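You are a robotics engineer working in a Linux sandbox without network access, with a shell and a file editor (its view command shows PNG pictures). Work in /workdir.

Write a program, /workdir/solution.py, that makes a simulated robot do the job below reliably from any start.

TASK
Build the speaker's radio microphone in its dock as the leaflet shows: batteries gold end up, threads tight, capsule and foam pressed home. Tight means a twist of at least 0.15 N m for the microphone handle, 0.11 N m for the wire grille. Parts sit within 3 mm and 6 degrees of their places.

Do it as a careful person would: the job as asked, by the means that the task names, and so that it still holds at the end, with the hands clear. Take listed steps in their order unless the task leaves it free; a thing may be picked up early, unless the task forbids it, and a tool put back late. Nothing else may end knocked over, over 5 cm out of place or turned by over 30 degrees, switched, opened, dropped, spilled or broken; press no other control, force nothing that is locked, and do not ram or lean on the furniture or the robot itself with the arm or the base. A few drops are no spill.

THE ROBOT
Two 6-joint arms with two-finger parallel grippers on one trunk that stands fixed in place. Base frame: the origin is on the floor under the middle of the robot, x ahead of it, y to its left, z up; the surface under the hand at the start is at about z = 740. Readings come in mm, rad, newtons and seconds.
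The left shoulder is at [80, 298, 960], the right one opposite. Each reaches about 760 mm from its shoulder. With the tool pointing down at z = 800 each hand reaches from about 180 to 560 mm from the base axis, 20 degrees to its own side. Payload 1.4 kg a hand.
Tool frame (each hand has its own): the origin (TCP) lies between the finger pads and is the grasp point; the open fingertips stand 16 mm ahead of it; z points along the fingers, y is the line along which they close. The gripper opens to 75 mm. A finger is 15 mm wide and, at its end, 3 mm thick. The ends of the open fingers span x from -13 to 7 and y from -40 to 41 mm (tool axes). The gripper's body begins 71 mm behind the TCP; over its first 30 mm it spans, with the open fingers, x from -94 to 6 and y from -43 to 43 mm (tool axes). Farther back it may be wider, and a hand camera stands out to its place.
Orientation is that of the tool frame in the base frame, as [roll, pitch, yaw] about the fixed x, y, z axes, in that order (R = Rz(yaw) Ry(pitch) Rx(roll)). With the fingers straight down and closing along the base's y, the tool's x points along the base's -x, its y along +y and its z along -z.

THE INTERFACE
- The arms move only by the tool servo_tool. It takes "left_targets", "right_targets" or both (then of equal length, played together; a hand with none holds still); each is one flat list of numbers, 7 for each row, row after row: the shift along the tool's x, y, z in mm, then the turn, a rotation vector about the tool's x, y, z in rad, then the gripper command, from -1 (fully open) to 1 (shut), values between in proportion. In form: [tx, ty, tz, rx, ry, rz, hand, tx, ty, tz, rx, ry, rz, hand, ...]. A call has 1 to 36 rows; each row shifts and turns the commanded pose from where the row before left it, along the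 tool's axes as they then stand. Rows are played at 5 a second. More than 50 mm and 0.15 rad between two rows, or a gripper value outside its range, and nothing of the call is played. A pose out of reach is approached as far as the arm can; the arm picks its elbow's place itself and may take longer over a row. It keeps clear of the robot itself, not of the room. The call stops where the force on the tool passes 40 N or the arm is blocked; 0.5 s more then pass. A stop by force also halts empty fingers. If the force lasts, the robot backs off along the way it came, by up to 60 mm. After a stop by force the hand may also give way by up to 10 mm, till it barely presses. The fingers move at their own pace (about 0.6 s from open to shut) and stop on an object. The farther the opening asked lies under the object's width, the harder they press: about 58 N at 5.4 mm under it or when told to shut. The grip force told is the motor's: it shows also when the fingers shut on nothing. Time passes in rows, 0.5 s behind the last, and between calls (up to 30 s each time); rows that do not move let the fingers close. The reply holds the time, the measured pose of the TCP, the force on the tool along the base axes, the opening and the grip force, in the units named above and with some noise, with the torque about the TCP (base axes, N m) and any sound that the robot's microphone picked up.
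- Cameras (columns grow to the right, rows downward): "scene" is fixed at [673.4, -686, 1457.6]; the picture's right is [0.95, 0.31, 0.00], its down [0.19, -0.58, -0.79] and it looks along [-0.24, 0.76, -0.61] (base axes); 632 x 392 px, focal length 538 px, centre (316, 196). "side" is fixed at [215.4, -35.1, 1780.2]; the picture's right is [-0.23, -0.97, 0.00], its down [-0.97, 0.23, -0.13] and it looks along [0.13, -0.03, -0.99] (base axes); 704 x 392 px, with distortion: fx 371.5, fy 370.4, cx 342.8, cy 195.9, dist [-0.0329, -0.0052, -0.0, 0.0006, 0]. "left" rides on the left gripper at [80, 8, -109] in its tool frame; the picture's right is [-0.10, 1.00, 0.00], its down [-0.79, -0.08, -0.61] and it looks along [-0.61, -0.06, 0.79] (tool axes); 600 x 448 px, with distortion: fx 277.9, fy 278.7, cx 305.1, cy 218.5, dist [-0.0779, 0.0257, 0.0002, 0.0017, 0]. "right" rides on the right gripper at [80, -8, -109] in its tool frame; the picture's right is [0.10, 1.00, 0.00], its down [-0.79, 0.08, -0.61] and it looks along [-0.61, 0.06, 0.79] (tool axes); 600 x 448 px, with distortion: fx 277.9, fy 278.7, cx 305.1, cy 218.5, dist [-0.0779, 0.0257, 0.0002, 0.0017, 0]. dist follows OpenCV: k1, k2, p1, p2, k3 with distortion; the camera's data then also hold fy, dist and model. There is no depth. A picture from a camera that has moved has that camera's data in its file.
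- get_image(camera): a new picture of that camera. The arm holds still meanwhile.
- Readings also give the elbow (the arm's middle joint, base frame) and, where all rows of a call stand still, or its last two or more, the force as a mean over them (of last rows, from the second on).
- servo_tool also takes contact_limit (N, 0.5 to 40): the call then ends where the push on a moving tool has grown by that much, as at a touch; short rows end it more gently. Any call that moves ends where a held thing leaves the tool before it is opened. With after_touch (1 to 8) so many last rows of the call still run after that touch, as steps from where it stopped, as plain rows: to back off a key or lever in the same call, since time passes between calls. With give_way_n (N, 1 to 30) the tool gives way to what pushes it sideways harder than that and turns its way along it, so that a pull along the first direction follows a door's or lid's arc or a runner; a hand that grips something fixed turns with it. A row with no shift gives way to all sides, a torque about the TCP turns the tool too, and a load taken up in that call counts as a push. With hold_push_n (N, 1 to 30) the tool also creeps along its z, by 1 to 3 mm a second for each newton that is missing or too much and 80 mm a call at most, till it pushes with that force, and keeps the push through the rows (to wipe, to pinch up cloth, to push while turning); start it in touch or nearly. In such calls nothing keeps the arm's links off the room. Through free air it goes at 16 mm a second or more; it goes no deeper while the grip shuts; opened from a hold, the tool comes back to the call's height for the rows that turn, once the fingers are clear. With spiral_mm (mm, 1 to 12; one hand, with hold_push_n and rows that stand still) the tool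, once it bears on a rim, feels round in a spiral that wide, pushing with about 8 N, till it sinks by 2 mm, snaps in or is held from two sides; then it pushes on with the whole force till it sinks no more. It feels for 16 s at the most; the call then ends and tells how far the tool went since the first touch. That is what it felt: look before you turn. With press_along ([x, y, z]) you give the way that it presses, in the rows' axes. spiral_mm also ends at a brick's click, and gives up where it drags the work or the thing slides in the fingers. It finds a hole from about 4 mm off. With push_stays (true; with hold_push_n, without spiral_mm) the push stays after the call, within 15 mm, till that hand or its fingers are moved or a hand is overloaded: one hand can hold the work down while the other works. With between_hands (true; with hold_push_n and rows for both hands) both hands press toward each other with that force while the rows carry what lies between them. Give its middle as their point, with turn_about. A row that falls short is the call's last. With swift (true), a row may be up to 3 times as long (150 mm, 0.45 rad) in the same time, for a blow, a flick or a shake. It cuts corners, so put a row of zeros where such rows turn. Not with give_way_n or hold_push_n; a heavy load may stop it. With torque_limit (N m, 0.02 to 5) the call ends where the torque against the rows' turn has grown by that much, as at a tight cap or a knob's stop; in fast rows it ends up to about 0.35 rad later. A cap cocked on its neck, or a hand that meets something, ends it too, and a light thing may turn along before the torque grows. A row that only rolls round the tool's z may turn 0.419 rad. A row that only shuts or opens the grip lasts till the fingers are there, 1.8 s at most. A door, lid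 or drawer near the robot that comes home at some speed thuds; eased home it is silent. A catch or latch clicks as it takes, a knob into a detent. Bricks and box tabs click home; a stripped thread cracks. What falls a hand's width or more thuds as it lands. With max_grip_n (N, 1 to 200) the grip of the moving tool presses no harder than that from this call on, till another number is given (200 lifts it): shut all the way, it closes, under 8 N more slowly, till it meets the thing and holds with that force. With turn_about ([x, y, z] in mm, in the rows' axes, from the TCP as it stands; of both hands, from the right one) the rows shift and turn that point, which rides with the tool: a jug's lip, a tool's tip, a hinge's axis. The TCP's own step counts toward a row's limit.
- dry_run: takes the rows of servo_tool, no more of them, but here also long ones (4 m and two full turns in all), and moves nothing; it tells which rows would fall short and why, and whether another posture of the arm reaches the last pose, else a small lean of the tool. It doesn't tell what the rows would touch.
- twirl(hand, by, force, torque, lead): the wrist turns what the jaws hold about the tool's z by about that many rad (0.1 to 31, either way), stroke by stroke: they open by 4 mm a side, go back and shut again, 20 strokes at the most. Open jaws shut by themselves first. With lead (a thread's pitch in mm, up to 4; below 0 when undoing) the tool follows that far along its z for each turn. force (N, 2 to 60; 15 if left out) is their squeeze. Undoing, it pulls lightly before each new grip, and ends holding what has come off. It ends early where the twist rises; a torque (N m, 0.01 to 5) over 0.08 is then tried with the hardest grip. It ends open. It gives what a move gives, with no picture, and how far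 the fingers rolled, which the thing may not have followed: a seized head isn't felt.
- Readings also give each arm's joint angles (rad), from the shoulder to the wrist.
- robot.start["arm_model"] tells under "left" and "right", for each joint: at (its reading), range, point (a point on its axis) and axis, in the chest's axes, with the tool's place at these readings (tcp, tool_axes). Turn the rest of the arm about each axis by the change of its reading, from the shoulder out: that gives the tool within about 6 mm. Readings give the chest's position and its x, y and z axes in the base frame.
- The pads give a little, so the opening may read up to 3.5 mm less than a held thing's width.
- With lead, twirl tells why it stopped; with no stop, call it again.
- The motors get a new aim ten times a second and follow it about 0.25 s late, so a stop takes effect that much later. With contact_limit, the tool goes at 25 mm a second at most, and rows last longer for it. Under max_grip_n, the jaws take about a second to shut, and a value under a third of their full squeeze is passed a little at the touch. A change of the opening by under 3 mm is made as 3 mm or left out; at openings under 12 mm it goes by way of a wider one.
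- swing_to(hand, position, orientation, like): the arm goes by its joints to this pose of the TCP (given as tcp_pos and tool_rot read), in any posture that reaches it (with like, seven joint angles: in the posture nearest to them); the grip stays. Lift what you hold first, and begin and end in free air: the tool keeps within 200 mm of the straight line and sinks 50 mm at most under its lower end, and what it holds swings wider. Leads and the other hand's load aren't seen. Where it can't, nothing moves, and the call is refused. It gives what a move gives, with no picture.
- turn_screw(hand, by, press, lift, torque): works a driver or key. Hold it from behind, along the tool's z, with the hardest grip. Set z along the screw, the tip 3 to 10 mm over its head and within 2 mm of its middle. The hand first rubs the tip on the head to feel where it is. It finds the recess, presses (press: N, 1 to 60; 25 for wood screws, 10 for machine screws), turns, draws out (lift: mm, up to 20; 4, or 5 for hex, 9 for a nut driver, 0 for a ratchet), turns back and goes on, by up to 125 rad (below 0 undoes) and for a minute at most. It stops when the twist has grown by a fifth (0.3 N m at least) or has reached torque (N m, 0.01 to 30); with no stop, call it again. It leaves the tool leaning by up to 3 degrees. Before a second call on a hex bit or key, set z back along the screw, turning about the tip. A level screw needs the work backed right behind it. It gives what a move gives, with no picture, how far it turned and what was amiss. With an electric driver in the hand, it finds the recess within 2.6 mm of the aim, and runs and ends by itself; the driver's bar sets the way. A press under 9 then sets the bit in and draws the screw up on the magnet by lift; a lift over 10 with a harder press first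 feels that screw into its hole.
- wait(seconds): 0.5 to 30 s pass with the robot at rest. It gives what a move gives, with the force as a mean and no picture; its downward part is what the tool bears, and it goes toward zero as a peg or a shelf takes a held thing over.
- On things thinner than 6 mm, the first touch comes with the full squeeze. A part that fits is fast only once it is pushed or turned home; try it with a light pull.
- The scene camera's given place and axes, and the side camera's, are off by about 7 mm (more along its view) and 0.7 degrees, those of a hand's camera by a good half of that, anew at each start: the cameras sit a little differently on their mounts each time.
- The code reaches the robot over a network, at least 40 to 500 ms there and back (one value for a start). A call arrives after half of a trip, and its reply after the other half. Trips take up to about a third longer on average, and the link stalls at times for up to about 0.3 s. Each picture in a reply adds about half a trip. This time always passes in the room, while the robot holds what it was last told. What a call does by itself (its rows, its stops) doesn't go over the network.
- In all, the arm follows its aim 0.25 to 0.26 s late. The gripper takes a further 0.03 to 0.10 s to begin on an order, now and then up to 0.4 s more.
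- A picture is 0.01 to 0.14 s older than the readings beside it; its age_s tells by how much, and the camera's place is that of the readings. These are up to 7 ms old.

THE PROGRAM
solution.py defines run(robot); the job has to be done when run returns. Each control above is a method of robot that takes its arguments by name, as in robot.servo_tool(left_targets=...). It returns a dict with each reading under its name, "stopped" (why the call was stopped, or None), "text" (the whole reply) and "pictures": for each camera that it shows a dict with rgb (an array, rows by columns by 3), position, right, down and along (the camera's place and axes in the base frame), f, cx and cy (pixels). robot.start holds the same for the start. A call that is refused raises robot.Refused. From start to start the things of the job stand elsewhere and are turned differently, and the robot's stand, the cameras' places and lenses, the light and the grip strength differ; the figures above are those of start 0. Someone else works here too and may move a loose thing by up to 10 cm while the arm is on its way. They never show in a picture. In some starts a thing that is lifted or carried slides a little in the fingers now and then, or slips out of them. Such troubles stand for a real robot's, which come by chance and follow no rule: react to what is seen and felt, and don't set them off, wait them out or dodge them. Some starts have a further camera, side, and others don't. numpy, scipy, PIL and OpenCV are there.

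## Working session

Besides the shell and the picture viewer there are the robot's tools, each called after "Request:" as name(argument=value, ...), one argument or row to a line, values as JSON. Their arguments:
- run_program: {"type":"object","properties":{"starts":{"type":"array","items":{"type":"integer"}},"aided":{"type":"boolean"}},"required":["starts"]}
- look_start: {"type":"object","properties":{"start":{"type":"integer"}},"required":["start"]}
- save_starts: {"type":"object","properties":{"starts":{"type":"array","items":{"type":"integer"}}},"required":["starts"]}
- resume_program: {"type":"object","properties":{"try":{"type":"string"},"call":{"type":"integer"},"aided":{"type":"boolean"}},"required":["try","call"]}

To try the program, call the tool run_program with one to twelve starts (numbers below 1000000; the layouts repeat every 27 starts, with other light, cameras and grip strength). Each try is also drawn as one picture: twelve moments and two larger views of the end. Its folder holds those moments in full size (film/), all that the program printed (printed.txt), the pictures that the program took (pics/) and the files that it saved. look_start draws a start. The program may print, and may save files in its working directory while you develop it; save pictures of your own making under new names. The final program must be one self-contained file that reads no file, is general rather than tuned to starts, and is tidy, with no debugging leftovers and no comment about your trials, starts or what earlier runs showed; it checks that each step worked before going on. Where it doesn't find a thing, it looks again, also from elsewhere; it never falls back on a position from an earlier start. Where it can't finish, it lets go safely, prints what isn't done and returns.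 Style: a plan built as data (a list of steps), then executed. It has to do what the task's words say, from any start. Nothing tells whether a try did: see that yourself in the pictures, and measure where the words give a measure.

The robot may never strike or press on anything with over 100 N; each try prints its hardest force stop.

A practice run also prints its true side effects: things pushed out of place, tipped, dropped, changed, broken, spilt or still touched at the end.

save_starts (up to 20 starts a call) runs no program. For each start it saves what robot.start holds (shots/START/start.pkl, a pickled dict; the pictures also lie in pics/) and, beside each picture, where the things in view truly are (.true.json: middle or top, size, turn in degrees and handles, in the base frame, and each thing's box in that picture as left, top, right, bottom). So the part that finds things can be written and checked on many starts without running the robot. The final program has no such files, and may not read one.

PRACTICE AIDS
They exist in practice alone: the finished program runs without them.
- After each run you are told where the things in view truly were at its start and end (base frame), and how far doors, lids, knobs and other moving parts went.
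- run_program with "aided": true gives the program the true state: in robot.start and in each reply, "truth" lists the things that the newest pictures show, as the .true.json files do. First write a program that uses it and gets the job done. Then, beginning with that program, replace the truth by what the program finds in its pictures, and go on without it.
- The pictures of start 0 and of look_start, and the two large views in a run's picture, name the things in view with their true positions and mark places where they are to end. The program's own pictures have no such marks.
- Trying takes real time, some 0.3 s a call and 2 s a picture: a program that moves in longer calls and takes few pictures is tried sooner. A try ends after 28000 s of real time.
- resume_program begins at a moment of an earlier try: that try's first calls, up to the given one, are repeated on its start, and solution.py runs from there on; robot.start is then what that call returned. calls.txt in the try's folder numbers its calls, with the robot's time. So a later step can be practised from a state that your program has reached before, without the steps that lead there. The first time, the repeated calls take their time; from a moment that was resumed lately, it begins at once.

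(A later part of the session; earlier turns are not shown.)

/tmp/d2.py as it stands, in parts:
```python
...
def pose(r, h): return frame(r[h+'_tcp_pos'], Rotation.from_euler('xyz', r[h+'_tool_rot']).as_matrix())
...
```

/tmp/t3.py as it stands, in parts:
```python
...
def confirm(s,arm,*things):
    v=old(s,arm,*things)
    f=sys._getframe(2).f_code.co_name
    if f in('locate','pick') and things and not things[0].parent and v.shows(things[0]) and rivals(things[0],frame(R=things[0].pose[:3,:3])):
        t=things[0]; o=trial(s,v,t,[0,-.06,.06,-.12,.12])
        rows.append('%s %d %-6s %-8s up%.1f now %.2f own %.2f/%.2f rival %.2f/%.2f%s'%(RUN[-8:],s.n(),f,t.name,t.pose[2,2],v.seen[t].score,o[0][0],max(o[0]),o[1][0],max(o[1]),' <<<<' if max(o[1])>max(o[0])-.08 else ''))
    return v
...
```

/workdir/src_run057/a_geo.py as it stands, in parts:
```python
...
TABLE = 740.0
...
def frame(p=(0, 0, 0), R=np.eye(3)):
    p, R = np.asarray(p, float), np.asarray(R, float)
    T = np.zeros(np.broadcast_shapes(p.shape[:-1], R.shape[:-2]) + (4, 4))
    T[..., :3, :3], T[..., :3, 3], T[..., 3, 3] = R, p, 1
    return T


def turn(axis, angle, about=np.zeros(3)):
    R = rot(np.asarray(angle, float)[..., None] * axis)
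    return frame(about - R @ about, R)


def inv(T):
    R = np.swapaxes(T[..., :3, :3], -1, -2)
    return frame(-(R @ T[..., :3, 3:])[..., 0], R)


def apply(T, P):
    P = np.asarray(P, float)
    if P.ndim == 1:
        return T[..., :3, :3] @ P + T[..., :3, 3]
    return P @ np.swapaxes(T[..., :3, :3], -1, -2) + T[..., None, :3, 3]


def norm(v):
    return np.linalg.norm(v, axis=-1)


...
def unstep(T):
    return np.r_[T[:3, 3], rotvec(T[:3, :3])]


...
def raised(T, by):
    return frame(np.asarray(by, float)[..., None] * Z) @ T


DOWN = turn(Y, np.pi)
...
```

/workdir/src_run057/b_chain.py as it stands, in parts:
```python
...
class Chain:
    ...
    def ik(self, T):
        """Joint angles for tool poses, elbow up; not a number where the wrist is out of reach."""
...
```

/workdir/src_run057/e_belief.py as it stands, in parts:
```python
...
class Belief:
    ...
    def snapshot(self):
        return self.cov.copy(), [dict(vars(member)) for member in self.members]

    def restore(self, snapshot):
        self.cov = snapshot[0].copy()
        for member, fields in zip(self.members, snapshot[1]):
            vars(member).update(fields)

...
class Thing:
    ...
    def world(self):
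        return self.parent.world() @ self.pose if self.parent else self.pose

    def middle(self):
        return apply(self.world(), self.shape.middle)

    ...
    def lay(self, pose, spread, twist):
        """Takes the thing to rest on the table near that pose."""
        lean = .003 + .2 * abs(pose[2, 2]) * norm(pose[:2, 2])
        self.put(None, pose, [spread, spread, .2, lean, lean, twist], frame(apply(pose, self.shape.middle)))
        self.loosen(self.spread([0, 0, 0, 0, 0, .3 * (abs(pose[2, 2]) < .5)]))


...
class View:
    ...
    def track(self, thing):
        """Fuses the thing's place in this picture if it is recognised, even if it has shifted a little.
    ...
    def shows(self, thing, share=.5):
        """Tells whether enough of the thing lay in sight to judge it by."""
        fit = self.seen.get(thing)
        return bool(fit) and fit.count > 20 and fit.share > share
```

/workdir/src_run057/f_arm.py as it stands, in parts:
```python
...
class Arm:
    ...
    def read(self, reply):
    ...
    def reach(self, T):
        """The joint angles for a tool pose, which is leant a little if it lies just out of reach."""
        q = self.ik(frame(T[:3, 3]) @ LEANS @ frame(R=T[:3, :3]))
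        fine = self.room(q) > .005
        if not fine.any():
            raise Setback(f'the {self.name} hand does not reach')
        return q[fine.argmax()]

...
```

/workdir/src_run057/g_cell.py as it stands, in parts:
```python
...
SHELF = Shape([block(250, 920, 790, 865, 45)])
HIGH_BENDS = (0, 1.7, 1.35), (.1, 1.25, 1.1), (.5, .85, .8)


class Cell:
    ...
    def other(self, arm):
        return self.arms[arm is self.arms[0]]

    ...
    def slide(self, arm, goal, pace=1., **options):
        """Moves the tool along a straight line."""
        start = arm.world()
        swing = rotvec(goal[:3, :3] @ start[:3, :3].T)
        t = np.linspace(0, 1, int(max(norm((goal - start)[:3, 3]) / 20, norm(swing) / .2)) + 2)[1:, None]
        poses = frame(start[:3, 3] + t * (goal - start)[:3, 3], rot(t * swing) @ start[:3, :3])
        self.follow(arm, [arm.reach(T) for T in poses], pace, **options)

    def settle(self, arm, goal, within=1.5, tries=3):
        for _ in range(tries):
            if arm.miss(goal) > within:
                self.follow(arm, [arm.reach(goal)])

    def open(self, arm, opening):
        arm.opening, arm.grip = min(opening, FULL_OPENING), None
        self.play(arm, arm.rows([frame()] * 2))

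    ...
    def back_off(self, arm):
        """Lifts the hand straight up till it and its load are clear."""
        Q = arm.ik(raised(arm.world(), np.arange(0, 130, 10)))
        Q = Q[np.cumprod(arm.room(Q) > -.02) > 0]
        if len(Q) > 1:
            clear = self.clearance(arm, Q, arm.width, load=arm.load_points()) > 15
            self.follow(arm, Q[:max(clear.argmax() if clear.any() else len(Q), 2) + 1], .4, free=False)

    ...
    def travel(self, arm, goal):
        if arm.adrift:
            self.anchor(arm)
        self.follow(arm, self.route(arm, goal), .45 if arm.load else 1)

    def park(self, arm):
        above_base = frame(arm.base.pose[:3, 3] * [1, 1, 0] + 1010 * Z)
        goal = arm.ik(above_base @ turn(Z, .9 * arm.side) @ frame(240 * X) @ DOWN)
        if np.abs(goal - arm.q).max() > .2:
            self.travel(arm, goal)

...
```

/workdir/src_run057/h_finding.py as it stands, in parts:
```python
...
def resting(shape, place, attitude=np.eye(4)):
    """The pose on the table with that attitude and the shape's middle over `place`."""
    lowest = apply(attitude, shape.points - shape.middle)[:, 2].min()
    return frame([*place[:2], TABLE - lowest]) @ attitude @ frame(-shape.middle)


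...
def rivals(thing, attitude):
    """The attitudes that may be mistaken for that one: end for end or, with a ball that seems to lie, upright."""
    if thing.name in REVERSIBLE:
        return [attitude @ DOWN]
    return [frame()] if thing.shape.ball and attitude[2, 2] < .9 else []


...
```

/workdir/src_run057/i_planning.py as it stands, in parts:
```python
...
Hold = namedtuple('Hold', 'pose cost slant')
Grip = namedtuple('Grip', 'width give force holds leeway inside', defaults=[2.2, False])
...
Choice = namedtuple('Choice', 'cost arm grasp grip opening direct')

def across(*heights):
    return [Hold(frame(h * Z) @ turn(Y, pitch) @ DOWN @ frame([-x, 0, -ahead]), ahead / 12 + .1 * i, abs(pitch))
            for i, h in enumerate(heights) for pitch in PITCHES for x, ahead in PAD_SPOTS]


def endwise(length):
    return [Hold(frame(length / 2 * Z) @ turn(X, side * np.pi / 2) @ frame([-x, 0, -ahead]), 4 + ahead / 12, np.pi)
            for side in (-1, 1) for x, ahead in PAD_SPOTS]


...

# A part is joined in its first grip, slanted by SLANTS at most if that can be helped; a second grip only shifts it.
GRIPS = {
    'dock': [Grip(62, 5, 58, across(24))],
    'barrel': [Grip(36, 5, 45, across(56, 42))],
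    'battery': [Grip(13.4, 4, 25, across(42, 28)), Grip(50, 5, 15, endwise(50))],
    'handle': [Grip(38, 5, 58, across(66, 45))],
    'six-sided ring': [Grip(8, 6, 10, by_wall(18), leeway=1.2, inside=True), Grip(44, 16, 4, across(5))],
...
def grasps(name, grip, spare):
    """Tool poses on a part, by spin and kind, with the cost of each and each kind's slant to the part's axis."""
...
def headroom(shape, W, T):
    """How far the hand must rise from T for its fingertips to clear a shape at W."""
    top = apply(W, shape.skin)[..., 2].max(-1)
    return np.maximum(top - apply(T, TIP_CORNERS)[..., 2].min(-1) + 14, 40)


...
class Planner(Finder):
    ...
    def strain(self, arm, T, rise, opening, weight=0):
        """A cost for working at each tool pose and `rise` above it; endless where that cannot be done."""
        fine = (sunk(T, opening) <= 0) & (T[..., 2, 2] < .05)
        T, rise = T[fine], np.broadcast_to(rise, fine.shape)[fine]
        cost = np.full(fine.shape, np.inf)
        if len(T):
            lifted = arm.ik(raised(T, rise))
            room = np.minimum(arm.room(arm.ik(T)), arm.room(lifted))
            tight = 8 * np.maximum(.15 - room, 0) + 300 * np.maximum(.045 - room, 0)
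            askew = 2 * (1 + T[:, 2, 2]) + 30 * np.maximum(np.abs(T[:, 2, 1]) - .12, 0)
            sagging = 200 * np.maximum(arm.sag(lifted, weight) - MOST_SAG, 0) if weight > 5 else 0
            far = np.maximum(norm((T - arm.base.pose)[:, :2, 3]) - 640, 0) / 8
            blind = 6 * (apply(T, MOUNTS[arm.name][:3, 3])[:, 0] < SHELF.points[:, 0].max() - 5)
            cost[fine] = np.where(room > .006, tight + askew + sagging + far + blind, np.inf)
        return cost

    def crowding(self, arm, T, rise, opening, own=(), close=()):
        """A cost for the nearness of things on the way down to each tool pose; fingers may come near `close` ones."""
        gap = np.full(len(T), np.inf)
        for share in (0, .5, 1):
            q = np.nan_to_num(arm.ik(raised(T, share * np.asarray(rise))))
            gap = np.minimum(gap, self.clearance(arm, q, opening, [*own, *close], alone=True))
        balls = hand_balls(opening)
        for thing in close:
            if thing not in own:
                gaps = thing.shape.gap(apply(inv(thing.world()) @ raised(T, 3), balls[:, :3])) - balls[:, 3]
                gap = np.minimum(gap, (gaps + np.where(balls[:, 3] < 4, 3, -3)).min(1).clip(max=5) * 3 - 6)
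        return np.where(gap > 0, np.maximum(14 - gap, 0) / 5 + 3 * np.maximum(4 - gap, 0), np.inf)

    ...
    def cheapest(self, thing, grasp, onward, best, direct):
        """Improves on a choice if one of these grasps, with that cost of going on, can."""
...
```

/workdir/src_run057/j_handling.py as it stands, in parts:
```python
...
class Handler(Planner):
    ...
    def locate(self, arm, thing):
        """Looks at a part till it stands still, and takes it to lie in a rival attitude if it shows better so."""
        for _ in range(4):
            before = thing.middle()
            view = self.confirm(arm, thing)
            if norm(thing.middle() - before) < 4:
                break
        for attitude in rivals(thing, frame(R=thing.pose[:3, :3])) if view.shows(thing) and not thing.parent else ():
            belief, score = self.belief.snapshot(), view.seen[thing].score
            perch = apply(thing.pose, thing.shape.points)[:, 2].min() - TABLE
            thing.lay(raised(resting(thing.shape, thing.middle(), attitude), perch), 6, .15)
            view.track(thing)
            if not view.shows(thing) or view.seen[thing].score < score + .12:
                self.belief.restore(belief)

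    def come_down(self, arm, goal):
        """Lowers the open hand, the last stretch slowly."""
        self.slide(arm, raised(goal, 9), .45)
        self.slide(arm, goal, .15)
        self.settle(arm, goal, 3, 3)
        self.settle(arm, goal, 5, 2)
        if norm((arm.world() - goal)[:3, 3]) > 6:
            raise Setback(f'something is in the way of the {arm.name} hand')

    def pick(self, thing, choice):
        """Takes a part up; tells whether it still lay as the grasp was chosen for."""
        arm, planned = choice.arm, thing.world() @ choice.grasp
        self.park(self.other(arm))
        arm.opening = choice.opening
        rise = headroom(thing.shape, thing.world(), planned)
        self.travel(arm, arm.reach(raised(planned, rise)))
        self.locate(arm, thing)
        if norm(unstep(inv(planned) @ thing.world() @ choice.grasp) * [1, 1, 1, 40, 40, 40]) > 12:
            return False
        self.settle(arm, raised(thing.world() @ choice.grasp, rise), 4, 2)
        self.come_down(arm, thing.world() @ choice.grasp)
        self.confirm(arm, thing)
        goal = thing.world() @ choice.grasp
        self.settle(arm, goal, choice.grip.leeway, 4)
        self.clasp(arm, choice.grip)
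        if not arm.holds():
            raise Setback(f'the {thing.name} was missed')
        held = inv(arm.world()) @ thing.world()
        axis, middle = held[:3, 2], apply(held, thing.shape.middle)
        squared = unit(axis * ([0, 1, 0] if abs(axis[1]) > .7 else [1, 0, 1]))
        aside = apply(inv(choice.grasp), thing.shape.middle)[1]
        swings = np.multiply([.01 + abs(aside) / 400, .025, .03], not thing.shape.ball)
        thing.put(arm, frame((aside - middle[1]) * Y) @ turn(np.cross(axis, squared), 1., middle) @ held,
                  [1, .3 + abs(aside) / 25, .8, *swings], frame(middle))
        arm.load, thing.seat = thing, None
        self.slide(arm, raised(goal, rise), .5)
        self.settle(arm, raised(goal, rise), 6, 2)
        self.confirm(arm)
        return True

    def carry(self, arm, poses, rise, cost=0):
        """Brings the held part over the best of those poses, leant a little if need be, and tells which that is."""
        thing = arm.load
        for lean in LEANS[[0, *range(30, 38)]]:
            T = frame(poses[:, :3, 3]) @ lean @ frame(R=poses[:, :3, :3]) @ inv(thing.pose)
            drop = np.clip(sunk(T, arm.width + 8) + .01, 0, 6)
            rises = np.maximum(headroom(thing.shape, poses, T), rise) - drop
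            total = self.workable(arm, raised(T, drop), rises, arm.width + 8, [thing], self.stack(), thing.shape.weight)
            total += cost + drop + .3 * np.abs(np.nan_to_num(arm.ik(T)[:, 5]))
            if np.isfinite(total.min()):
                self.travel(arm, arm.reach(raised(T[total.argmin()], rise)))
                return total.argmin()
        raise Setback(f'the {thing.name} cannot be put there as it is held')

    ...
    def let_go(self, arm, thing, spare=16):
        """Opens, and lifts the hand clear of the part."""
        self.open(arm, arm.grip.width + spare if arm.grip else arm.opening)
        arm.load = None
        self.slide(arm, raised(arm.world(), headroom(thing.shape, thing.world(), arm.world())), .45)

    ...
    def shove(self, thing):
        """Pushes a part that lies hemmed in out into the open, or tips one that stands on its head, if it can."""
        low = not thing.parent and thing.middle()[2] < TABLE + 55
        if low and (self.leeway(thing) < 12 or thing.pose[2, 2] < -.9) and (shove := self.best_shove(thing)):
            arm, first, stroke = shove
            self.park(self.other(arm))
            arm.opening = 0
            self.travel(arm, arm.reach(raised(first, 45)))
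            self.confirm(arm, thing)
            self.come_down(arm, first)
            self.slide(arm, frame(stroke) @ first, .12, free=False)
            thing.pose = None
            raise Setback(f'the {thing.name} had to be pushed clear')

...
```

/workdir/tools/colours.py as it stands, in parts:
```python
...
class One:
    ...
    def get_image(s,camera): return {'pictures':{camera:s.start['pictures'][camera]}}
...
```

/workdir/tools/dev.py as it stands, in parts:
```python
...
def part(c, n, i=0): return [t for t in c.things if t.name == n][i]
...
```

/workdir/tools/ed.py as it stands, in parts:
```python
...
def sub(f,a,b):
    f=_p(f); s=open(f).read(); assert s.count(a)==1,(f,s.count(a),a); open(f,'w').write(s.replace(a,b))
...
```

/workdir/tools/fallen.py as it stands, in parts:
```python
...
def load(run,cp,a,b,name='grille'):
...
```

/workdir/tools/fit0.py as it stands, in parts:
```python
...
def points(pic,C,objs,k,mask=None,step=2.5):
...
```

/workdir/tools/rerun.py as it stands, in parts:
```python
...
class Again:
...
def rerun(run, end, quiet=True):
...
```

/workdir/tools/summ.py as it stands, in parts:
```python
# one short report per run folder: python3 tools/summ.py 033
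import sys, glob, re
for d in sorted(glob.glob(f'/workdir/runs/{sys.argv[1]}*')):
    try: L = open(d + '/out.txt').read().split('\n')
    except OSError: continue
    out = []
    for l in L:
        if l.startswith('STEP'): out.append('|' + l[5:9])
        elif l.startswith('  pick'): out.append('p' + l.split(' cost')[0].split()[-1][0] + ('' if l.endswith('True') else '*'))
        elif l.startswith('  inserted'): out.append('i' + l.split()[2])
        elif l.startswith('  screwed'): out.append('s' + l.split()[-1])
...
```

```bash
cd /workdir; cat tools/ed.py; grep -n "def raised" -A4 src/a_geo.py; grep -n "def frame" -A10 src/a_geo.py; cat > /tmp/e.py <<'E'
exec(open('tools/ed.py').read())
sub('g_cell','''HIGH_BENDS = (0, 1.7, 1.35), (.1, 1.25, 1.1), (.5, .85, .8)
''','''SHELF_EDGE = SHELF.points[:, 0].max()
HIGH_BENDS = (0, 1.7, 1.35), (.1, 1.25, 1.1), (.5, .85, .8)


def backed(T, rise):
    """Tool poses that much higher: straight up, or back along the fingers where these reach under the shelf."""
    under = np.clip((SHELF_EDGE + 40 - T[..., :1, 3]) / 8, 0, 1) * (T[..., :1, 2] < 0)
    way = Z + under * (X + Y) * T[..., :3, 2] / np.minimum(T[..., 2:3, 2], -.5)
    return frame(way * np.expand_dims(rise, -1)) @ T
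''')
sub('g_cell','''        """Lifts the hand straight up till it and its load are clear."""
        Q = arm.ik(raised(arm.world(), np.arange(0, 130, 10)))''','''        """Lifts the hand till it and its load are clear."""
        Q = arm.ik(backed(arm.world(), np.arange(0, 130, 10)))''')
sub('i_planning','lifted = arm.ik(raised(T, rise))','lifted = arm.ik(backed(T, rise))')
sub('i_planning','< SHELF.points[:, 0].max() - 5)','< SHELF_EDGE - 5)')
sub('i_planning','arm.ik(raised(T, share * np.asarray(rise)))','arm.ik(backed(T, share * np.asarray(rise)))')
sub('i_planning',"""    'barrel': [Grip(36, 5, 45, across(56, 42))],
""","""    'barrel': [Grip(36, 5, 45, across(56, 42)), Grip(36, 5, 45, across(68, 26, cost=4))],
""")
sub('i_planning',"""Grip(38, 5, 58, across(66, 45))],""","""Grip(38, 5, 58, across(66, 45)), Grip(37, 5, 58, across(16, cost=4)),
               Grip(30, 5, 58, across(91, cost=4))],""")
sub('i_planning',"""Grip(13.4, 4, 25, across(42, 28)), Grip(50, 5, 15, endwise(50))],""","""Grip(13.4, 4, 25, across(42, 28)), Grip(13.4, 4, 25, across(8, cost=4)),
                Grip(50, 5, 15, endwise(50))],""")
sub('i_planning','''def across(*heights):
    return [Hold(frame(h * Z) @ turn(Y, pitch) @ DOWN @ frame([-x, 0, -ahead]), ahead / 12 + .1 * i, abs(pitch))
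''','''def across(*heights, cost=0):
    return [Hold(frame(h * Z) @ turn(Y, pitch) @ DOWN @ frame([-x, 0, -ahead]), cost + ahead / 12 + .1 * i, abs(pitch))
''')
sub('i_planning','a second grip only shifts it.','the other grips only shift it.')
sub('j_handling','''        for attitude in rivals(thing, frame(R=thing.pose[:3, :3])) if view.shows(thing) and not thing.parent else ():
            belief, score = self.belief.snapshot(), view.seen[thing].score
            perch = apply(thing.pose, thing.shape.points)[:, 2].min() - TABLE
            thing.lay(raised(resting(thing.shape, thing.middle(), attitude), perch), 6, .15)
            view.track(thing)
            if not view.shows(thing) or view.seen[thing].score < score + .12:
                self.belief.restore(belief)
''','''        attitude, middle, belief = frame(R=thing.pose[:3, :3]), thing.middle(), self.belief.snapshot()
        if view.shows(thing) and not thing.parent and rivals(thing, attitude):
            perch = apply(thing.pose, thing.shape.points)[:, 2].min() - TABLE
            tries = [(view.seen[thing].score + .1, belief)]
            for guess in (attitude, *rivals(thing, attitude)):
                for swing in turn(Z, np.array([0, -.06, .06, -.12, .12])):
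                    self.belief.restore(belief)
                    thing.lay(raised(resting(thing.shape, middle, swing @ guess), perch), 6, .15)
                    view.track(thing)
                    tries.append((view.seen[thing].score if view.shows(thing) else 0, self.belief.snapshot()))
            self.belief.restore(max(tries, key=lambda t: t[0])[1])
''')
sub('j_handling','self.slide(arm, raised(goal, 9), .45)','self.slide(arm, backed(goal, 9), .45)')
sub('j_handling','''        arm, planned = choice.arm, thing.world() @ choice.grasp
        self.park(self.other(arm))
        arm.opening = choice.opening
        rise = headroom(thing.shape, thing.world(), planned)
        self.travel(arm, arm.reach(raised(planned, rise)))
        self.locate(arm, thing)
        if norm(unstep(inv(planned) @ thing.world() @ choice.grasp) * [1, 1, 1, 40, 40, 40]) > 12:
            return False
        self.settle(arm, raised(thing.world() @ choice.grasp, rise), 4, 2)
        self.come_down(arm, thing.world() @ choice.grasp)
        self.confirm(arm, thing)
        goal = thing.world() @ choice.grasp
''','''        def lies_otherwise():
            planned = thing.world() @ choice.grasp
            self.locate(arm, thing)
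            return norm(unstep(inv(planned) @ thing.world() @ choice.grasp) * [1, 1, 1, 40, 40, 40]) > 12

        arm, rise = choice.arm, headroom(thing.shape, thing.world(), thing.world() @ choice.grasp)
        self.park(self.other(arm))
        arm.opening = choice.opening
        self.travel(arm, arm.reach(backed(thing.world() @ choice.grasp, rise)))
        if lies_otherwise():
            return False
        self.settle(arm, backed(thing.world() @ choice.grasp, rise), 4, 2)
        self.come_down(arm, thing.world() @ choice.grasp)
        if lies_otherwise():
            self.slide(arm, backed(arm.world(), rise), .5)
            return False
        goal = thing.world() @ choice.grasp
''')
sub('j_handling','''        self.slide(arm, raised(goal, rise), .5)
        self.settle(arm, raised(goal, rise), 6, 2)''','''        self.slide(arm, backed(goal, rise), .5)
        self.settle(arm, backed(goal, rise), 6, 2)''')
sub('j_handling','arm.reach(raised(T[total.argmin()], rise))','arm.reach(backed(T[total.argmin()], rise))')
sub('j_handling','self.slide(arm, raised(arm.world(), headroom(','self.slide(arm, backed(arm.world(), headroom(')
sub('j_handling','arm.reach(raised(first, 45))','arm.reach(backed(first, 45))')
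E
python3 /tmp/e.py; cat > /tmp/t4.py <<'E'
exec(open('/workdir/tools/rerun.py').read())
run='057_start1009'
log=pickle.load(open(f'/workdir/runs/{run}/log.pkl','rb'))
R=Again(log,31,32); c=restore(f'/workdir/runs/{run}/cp_31.pkl',R); del log
for name in ('barrel','handle','battery','capsule'):
    t=part(c,name); keep=t.pose; b=part(c,'barrel'); kb=b.pose
    if t is not b: b.pose=None
    for x in (165,175,185,195):
        out=''
        for yaw in range(-180,180,30):
            t.lay(resting(t.shape,(x,108),turn(Z,np.radians(yaw+15))@turn(Y,np.pi/2)),2,.02)
            best=np.inf
            for grip in GRIPS[name]:
                for spare,pen in ((20,0),(9,4)):
                    best=min(best,c.cheapest(t,grasps(name,grip,spare),pen,Choice(best,*[None]*5),False).cost)
            out+='%4.0f'%best
        print('%-8s'%name,x,out,flush=True)
    t.pose=keep; b.pose=kb
E
SRC=src_run057 python3 /tmp/t4.py > /tmp/a.txt; python3 /tmp/t4.py > /tmp/b.txt; paste /tmp/a.txt /tmp/b.txt
```

```text
def _p(f): return '/workdir/'+f if '/' in f else f'/workdir/src/{f}.py'
def sub(f,a,b):
    f=_p(f); s=open(f).read(); assert s.count(a)==1,(f,s.count(a),a); open(f,'w').write(s.replace(a,b))
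def between(f,a,z,b):
    """replaces from a up to (not including) z"""
    f=_p(f); s=open(f).read(); assert s.count(a)==1,(f,s.count(a),a); i=s.index(a); j=s.index(z,i+1) if z else len(s); open(f,'w').write(s[:i]+b+s[j:])
77:def raised(T, by):
78-    return frame(np.asarray(by, float)[..., None] * Z) @ T
79-
80-
81-DOWN = turn(Y, np.pi)
30:def frame(p=(0, 0, 0), R=np.eye(3)):
31-    p, R = np.asarray(p, float), np.asarray(R, float)
32-    T = np.zeros(np.broadcast_shapes(p.shape[:-1], R.shape[:-2]) + (4, 4))
33-    T[..., :3, :3], T[..., :3, 3], T[..., 3, 3] = R, p, 1
34-    return T
35-
36-
37-def turn(axis, angle, about=np.zeros(3)):
38-    R = rot(np.asarray(angle, float)[..., None] * axis)
39-    return frame(about - R @ about, R)
40-
barrel   165  inf inf inf inf inf  16  16 inf inf inf inf inf	barrel   165    7 inf inf inf  14   2   3  14 inf inf inf   6
barrel   175  inf inf inf inf inf   2   3 inf inf inf inf inf	barrel   175    7  21 inf inf   6   2   3   7 inf inf  15   3
barrel   185   18 inf inf inf   7   2   3   7 inf inf inf  18	barrel   185    3   7  23  18   2   2   3   3  19  23   7   2
barrel   195    3  15  25  11   1   1   1   1  11  25  14   3	barrel   195    3   3  16  11   1   1   1   1  11  15   3   2
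handle   165  inf inf inf inf inf  37 inf inf inf inf inf inf	handle   165    7   9 inf  35   7   2   3   7  38 inf   9   3
handle   175   17 inf inf inf inf   3   3 inf inf inf inf  17	handle   175    3   7  33  23   5   2   3   6  23  33   6   2
handle   185    3  28 inf inf   9   2   3  10 inf inf  24   2	handle   185    3   5  21  16   3   2   3   3  16  21   5   2
handle   195    3   3  19  14   2   1   1   2  13  19   3   2	handle   195    3   3  11  10   1   1   1   2  10  11   1   2
battery  165  inf inf inf inf inf   7  12 inf inf inf inf inf	battery  165   13  25  25 inf   7   2   9  21  25 inf  11   6
battery  175  inf inf inf inf   7   2   9  13 inf inf inf inf	battery  175   13  17  18  23   3   2   9  13  18  23   7   2
battery  185   10 inf  18  11   2   2   9   9  11  19  16   5	battery  185    9  13  13  11   2   2   9   9  11  13   3   2
battery  195    9   7  11  10   2   2   3   3  10  11   3   2	battery  195    7   7  11  10   2   2   3   3  10  11   2   2
capsule  165  inf inf inf inf inf inf inf inf inf inf inf inf	capsule  165   20 inf  13  24 inf   9  11 inf  14  24 inf  17
capsule  175  inf inf inf inf inf  27  28 inf inf inf inf inf	capsule  175    7 inf   7  18  11   2   7  23   7  18  20   2
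capsule  185   16 inf   9  16  14   2   7  17   9  16 inf  13	capsule  185    7  11   7  12   3   2   7   7   7  12   7   2
capsule  195    7  11   7  11   2   2   7   6   7  11   7   2	capsule  195    7   6   7   7   1   2   7   6   7  11   2   2
```

```bash
cd /workdir; python3 tools/smoke.py 2>&1 | tail -3; echo "exec(open('/workdir/tools/aided.py').read())" > solution.py; cp -r src src_run059
```

```text
dock 0.9 True 1s | barrel 1.0 True 3s | batter 11.4 False 16s | batter 1.0 True 2s | handle 14.8 False 15s | six-si 8.0 False 2s | channe 14.5 False 1s | capsul 4.9 True 1s | grille 2.5 True 2s | foam 6.0 True 2s | 
undefined {'sink', 'lies_otherwise', 'rock'} unused [] []
unknown self. set()
```

Request:
resume_program(
  try="056_start1009",
  call=154,
  aided=true,
)

```text
start 1009: the program crashed; ended at 514 s after 0 calls; force stops 0; side effects: none; picture: runs/059_start1009/film.png
truly, at the start (base frame, mm): microphone dock middle [425.0, 305.0, 755.0], turned 173.0 degrees; battery barrel middle [205.0, 133.0, 778.0], turned 121.0 degrees; slim battery middle [350.0, 70.0, 765.0], turned -169.0 degrees; slim battery middle [248.0, -79.0, 765.0], turned 34.0 degrees; six-sided ring middle [449.0, 149.0, 744.0], turned 70.0 degrees; channel ring middle [339.0, 22.0, 744.0], turned -4.0 degrees; microphone handle middle [410.0, -97.0, 760.0], turned 178.0 degrees; microphone capsule middle [232.0, -34.0, 751.0], turned 65.0 degrees; wire grille middle [461.0, -20.0, 766.0], turned -146.0 degrees; foam windscreen middle [271.0, -176.0, 763.0], turned 86.0 degrees; capsule holder middle [298.0, -72.0, 748.0], turned -90.0 degrees; cell holder middle [298.0, 213.0, 753.0], turned -90.0 degrees; pizza box inner wall middle [326.0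, 468.0, 741.0], turned to 0.0 degrees (shut 90.0, open 0.0); pizza box wall top middle [326.0, 496.0, 741.0], turned to -0.0 degrees (shut 90.0, open 0.0); pizza box front wall middle [326.0, 524.0, 741.0], turned to -0.0 degrees (shut 90.0, open 0.0); pizza box left front ear middle [215.0, 524.0, 741.0], turned to -0.0 degrees (shut 90.0, open 0.0)
truly, at the end (base frame, mm): microphone dock middle [425.0, 305.0, 755.0], turned 173.0 degrees; battery barrel middle [181.0, 108.0, 758.0], turned 141.0 degrees; slim battery middle [350.0, 70.0, 765.0], turned -169.0 degrees; slim battery middle [248.0, -79.0, 765.0], turned 34.0 degrees; six-sided ring middle [449.0, 149.0, 744.0], turned 70.0 degrees; channel ring middle [339.0, 22.0, 744.0], turned -4.0 degrees; microphone handle middle [410.0, -97.0, 760.0], turned 178.0 degrees; microphone capsule middle [232.0, -34.0, 751.0], turned 65.0 degrees; wire grille middle [461.0, -20.0, 766.0], turned -146.0 degrees; foam windscreen middle [271.0, -176.0, 763.0], turned 86.0 degrees; folded blue t-shirt middle [289.0, -437.0, 769.0], turned -89.0 degrees; folded blue t-shirt middle [285.0, -435.0, 749.0], turned -91.0 degrees; pizza box left front ear middle [215.0, 524.0, 741.0], turned to -0.0 degrees (shut 90.0, open 0.0); pizza box wall top middle [326.0, 496.0, 741.0], turned to -0.0 degrees (shut 90.0, open 0.0); pizza box inner wall middle [326.0, 468.0, 741.0], turned to 0.0 degrees (shut 90.0, open 0.0); pizza box front wall middle [326.0, 524.0, 741.0], turned to -0.0 degrees (shut 90.0, open 0.0)
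truly, parts that move: pizza box inner wall turns from 90 (shut) to 0 (open) degrees: 0 at the start, 0 to 0 on the way, 0 at the end; pizza box wall top turns from 90 (shut) to 0 (open) degrees: -0 at the start, -0 to -0 on the way, -0 at the end; pizza box front wall turns from 90 (shut) to 0 (open) degrees: -0 at the start, -0 to -0 on the way, -0 at the end; pizza box left front ear turns from 90 (shut) to 0 (open) degrees: -0 at the start, -0 to -0 on the way, -0 at the end; pizza box right front ear turns from 90 (shut) to 0 (open) degrees: -0 at the start, -0 to -0 on the way, -0 at the end; pizza box left side turns from 90 (shut) to 0 (open) degrees: 0 at the start, 0 to 0 on the way, 0 at the end
Traceback (most recent call last):
  File "<string>", line 51, in run
  File "/workdir/src/g_cell.py", line 23, in __init__
    self.arms = [Arm(name, robot.start, self.belief) for name in ('left', 'right')]
                 ~~~^^^^^^^^^^^^^^^^^^^^^^^^^^^^^^^^
  File "/workdir/src/f_arm.py", line 49, in __init__
    self.has_crept(start['pictures'][name])
                   ~~~~~~~~~~~~~~~~~^^^^^^
KeyError: 'left'
```

```bash
cd /workdir; cp solution_v2.py solution.py; python3 tools/summ.py 059; grep -v checkpoint runs/059_start1009/out.txt | head -30 | cut -c1-170
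```

```text
059_start1009 
```

```bash
cd /workdir; cat > tools/afresh.py <<'E'
# the whole job from a resumed moment, knowing nothing
exec(open('/workdir/tools/aided.py').read())
whole = run
def run(robot):
    robot.start['pictures'] = {n: robot.get_image(camera=n)['pictures'][n] for n in ('left', 'right')}
    whole(robot)
E
echo "exec(open('/workdir/tools/afresh.py').read())" > solution.py
```

```text
(no output)
```

Request:
resume_program(
  try="056_start1009",
  call=154,
  aided=true,
)

```text
start 1009: the program ran to its end; ended at 1535 s after 490 calls; force stops 0; side effects: none; picture: runs/060_start1009/film.png
truly, at the start (base frame, mm): microphone dock middle [425.0, 305.0, 755.0], turned 173.0 degrees; battery barrel middle [205.0, 133.0, 778.0], turned 121.0 degrees; slim battery middle [350.0, 70.0, 765.0], turned -169.0 degrees; slim battery middle [248.0, -79.0, 765.0], turned 34.0 degrees; six-sided ring middle [449.0, 149.0, 744.0], turned 70.0 degrees; channel ring middle [339.0, 22.0, 744.0], turned -4.0 degrees; microphone handle middle [410.0, -97.0, 760.0], turned 178.0 degrees; microphone capsule middle [232.0, -34.0, 751.0], turned 65.0 degrees; wire grille middle [461.0, -20.0, 766.0], turned -146.0 degrees; foam windscreen middle [271.0, -176.0, 763.0], turned 86.0 degrees; capsule holder middle [298.0, -72.0, 748.0], turned -90.0 degrees; cell holder middle [298.0, 213.0, 753.0], turned -90.0 degrees; pizza box inner wall middle [326.0, 468.0, 741.0], turned to 0.0 degrees (shut 90.0, open 0.0); pizza box wall top middle [326.0, 496.0, 741.0], turned to -0.0 degrees (shut 90.0, open 0.0); pizza box front wall middle [326.0, 524.0, 741.0], turned to -0.0 degrees (shut 90.0, open 0.0); pizza box left front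 ear middle [215.0, 524.0, 741.0], turned to -0.0 degrees (shut 90.0, open 0.0)
truly, at the end (base frame, mm): microphone dock middle [424.0, 305.0, 755.0], turned 170.0 degrees; battery barrel middle [424.0, 305.0, 787.0], turned -12.0 degrees; slim battery middle [416.0, 307.0, 813.0], turned 112.0 degrees; six-sided ring middle [424.0, 305.0, 897.0], turned -115.0 degrees; channel ring middle [424.0, 305.0, 906.0], turned 157.0 degrees; microphone handle middle [424.0, 305.0, 867.0], turned -129.0 degrees; microphone capsule middle [423.0, 305.0, 927.0], turned 159.0 degrees; wire grille middle [423.0, 305.0, 937.0], turned 119.0 degrees; foam windscreen middle [423.0, 305.0, 948.0], turned 148.0 degrees; folded blue t-shirt middle [289.0, -437.0, 769.0], turned -89.0 degrees; pizza box left front ear middle [215.0, 524.0, 741.0], turned to -0.0 degrees (shut 90.0, open 0.0); folded blue t-shirt middle [285.0, -435.0, 749.0], turned -91.0 degrees; pizza box wall top middle [326.0, 496.0, 741.0], turned to -0.0 degrees (shut 90.0, open 0.0); pizza box inner wall middle [326.0, 468.0, 741.0], turned to 0.0 degrees (shut 90.0, open 0.0); pizza box front wall middle [326.0, 524.0, 741.0], turned to -0.0 degrees (shut 90.0, open 0.0); pizza box left side middle [215.0, 641.0, 741.0], turned to 0.0 degrees (shut 90.0, open 0.0)
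truly, parts that move: pizza box inner wall turns from 90 (shut) to 0 (open) degrees: 0 at the start, 0 to 0 on the way, 0 at the end; pizza box wall top turns from 90 (shut) to 0 (open) degrees: -0 at the start, -0 to -0 on the way, -0 at the end; pizza box front wall turns from 90 (shut) to 0 (open) degrees: -0 at the start, -0 to -0 on the way, -0 at the end; pizza box left front ear turns from 90 (shut) to 0 (open) degrees: -0 at the start, -0 to -0 on the way, -0 at the end; pizza box left side turns from 90 (shut) to 0 (open) degrees: 0 at the start, 0 to 0 on the way, 0 at the end; pizza box right front ear turns from 90 (shut) to 0 (open) degrees: -0 at the start, -0 to -0 on the way, -0 at the end
Setback: the left arm was stopped: stopped in row 6 (left hand): the held thing left the tool; the commanded pose is now the measured one.
Setback: the barrel is not where it should be.
The microphone is built.
```

```bash
cd /workdir; cp solution_v2.py solution.py; python3 tools/summ.py 060; grep -v checkpoint runs/060_start1009/out.txt | head -30 | cut -c1-170
```

```text
060_start1009 v14 |dock |barr pr* pl* pl* <<the left arm was stopped: stopped in row 6 (left hand): the held thing>> v3 |barr pl* <<the barrel is not where it should be.>> v3 |barr pr* pl* pl i7 |batt pl i4 |batt pl i7 |hand pr i14 s13.0 |six- pl <<the left arm was stopped: stopped in row 4 (left hand): the held thing>> v3 |six- pl i5 |chan pl i5 |caps pl i6 P20snap |gril pl i10 s12.6 |foam pl i15 P16snap <<The microphone is built.>> <<calls 489 cpu 282>>
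  [29] survey: 14 views, missing []
STEP dock
  [30] r w75.0 dock:None est [429.6 306.2 754.7] t0.1 y173 | [425.0, 305.0, 755.0] t0 y173.0 z[740.0, 770.0]
STEP barrel
  pick capsule right cost 2.1 opening 42 direct False
  [32] r w42.0 capsule:0.69/81/1.0 est [235.1 -30.5 751.3] t90.1 y66 | [232.0, -34.0, 751.0] t90 y65.0 z[740.0, 763.0]
  [35] r w42.0 capsule:0.66/102/1.0 est [235.9 -30.8 751.3] t90.1 y65 | [232.0, -34.0, 751.0] t90 y65.0 z[740.0, 763.0]
  [38] r w21.7 capsule:0.74/71/0.7 est [235.4 -32.3 790.9] t92.6 y61 | [232.0, -35.0, 791.0] t90 y-27.0 z[779.0, 803.0]
  [40] r w21.8 capsule:0.80/68/0.7 est [ 398.7 -188.5  792.9] t90.9 y-5 | [396.0, -190.0, 794.0] t87 y-66.0 z[780.0, 807.0]
  [46] r w38.8 capsule:0.69/73/0.9 est [ 391.8 -180.9  751.2] t90.1 y0 | [389.0, -179.0, 752.0] t90 y90.0 z[736.0, 767.0]
  pick barrel left cost 36.9 opening 45 direct False
  [49] l w44.9 barrel:0.73/153/0.7 est [186.1 106.7 758.1] t89.4 y-39 | [181.0, 108.0, 758.0] t90 y141.0 z[733.0, 783.0]
  [53] l w44.9 barrel:0.68/194/0.7 est [186.4 106.8 758. ] t89.3 y-39 | [181.0, 108.0, 758.0] t90 y141.0 z[733.0, 783.0]
  [56] l w34.4 barrel:0.70/208/0.9 est [201.9 109.  797.4] t94.1 y-43 | [197.0, 110.0, 796.0] t96 y136.0 z[766.0, 825.0]
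  [59] l w34.4 barrel:0.81/223/0.9 est [255.2  61.3 792.9] t90.1 y-180 | [250.0, 62.0, 792.0] t92 y-1.0 z[765.0, 819.0]
  [66] l w52.4 barrel:0.78/190/1.0 est [260.   60.2 758. ] t89.9 y-180 | [254.0, 61.0, 758.0] t90 y1.0 z[733.0, 783.0]
  pick barrel left cost 11.7 opening 56 direct False
  [68] l w56.4 barrel:0.78/272/1.0 est [260.8  60.  758.2] t90.0 y-180 | [254.0, 61.0, 758.0] t90 y1.0 z[733.0, 783.0]
  [73] l w56.4 barrel:0.72/258/1.0 est [261.   60.1 758.2] t90.0 y180 | [254.0, 61.0, 758.0] t90 y1.0 z[733.0, 783.0]
  [80] l w34.9 barrel:0.74/254/1.0 est [261.9  60.2 798.6] t89.5 y-179 | [254.0, 61.0, 799.0] t90 y2.0 z[773.0, 824.0]
   [81] stopped: stopped in row 6 (left hand): the held thing left the tool; the commanded pose is now the measured one
Setback: the left arm was stopped: stopped in row 6 (left hand): the held thing left the tool; the commanded pose is now the measured one.
  [83] review at [array([280.9,  71.2, 760. ])]
  [90] survey: 3 views, missing []
STEP barrel
  pick barrel left cost 10.3 opening 56 direct False
  [95] l w56.1 barrel:0.02/250/1.0 est [284.4  49.2 757.9] t89.8 y-167 | [221.0, 97.0, 758.0] t90 y93.0 z[735.0, 781.0]
Setback: the barrel is not where it should be.
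  [96] review at [array([284.4,  49.2, 757.9])]
  [102] survey: 3 views, missing []
```

```bash
cd /workdir; echo "exec(open('/workdir/tools/aided.py').read())" > solution.py; cp -r src src_run061; df -h /workdir | tail -1; grep -c . runs/060_start1009/out.txt; grep -A12 "STEP battery" runs/060_start1009/out.txt | grep "w2[01]" | cut -c1-170
```

```text
/dev/vda        252G   21G   61G  26% /
175
  [183] l w21.1 battery:0.49/41/0.5 est [424.  303.7 813.3] t0.2 y82 | [416.0, 306.0, 813.0] t0 y115.0 z[788.0, 838.0]
  [204] l w21.1 battery:0.53/43/0.5 est [439.6 301.3 813.3] t0.2 y83 | [432.0, 304.0, 813.0] t0 y-86.0 z[788.0, 838.0]
```

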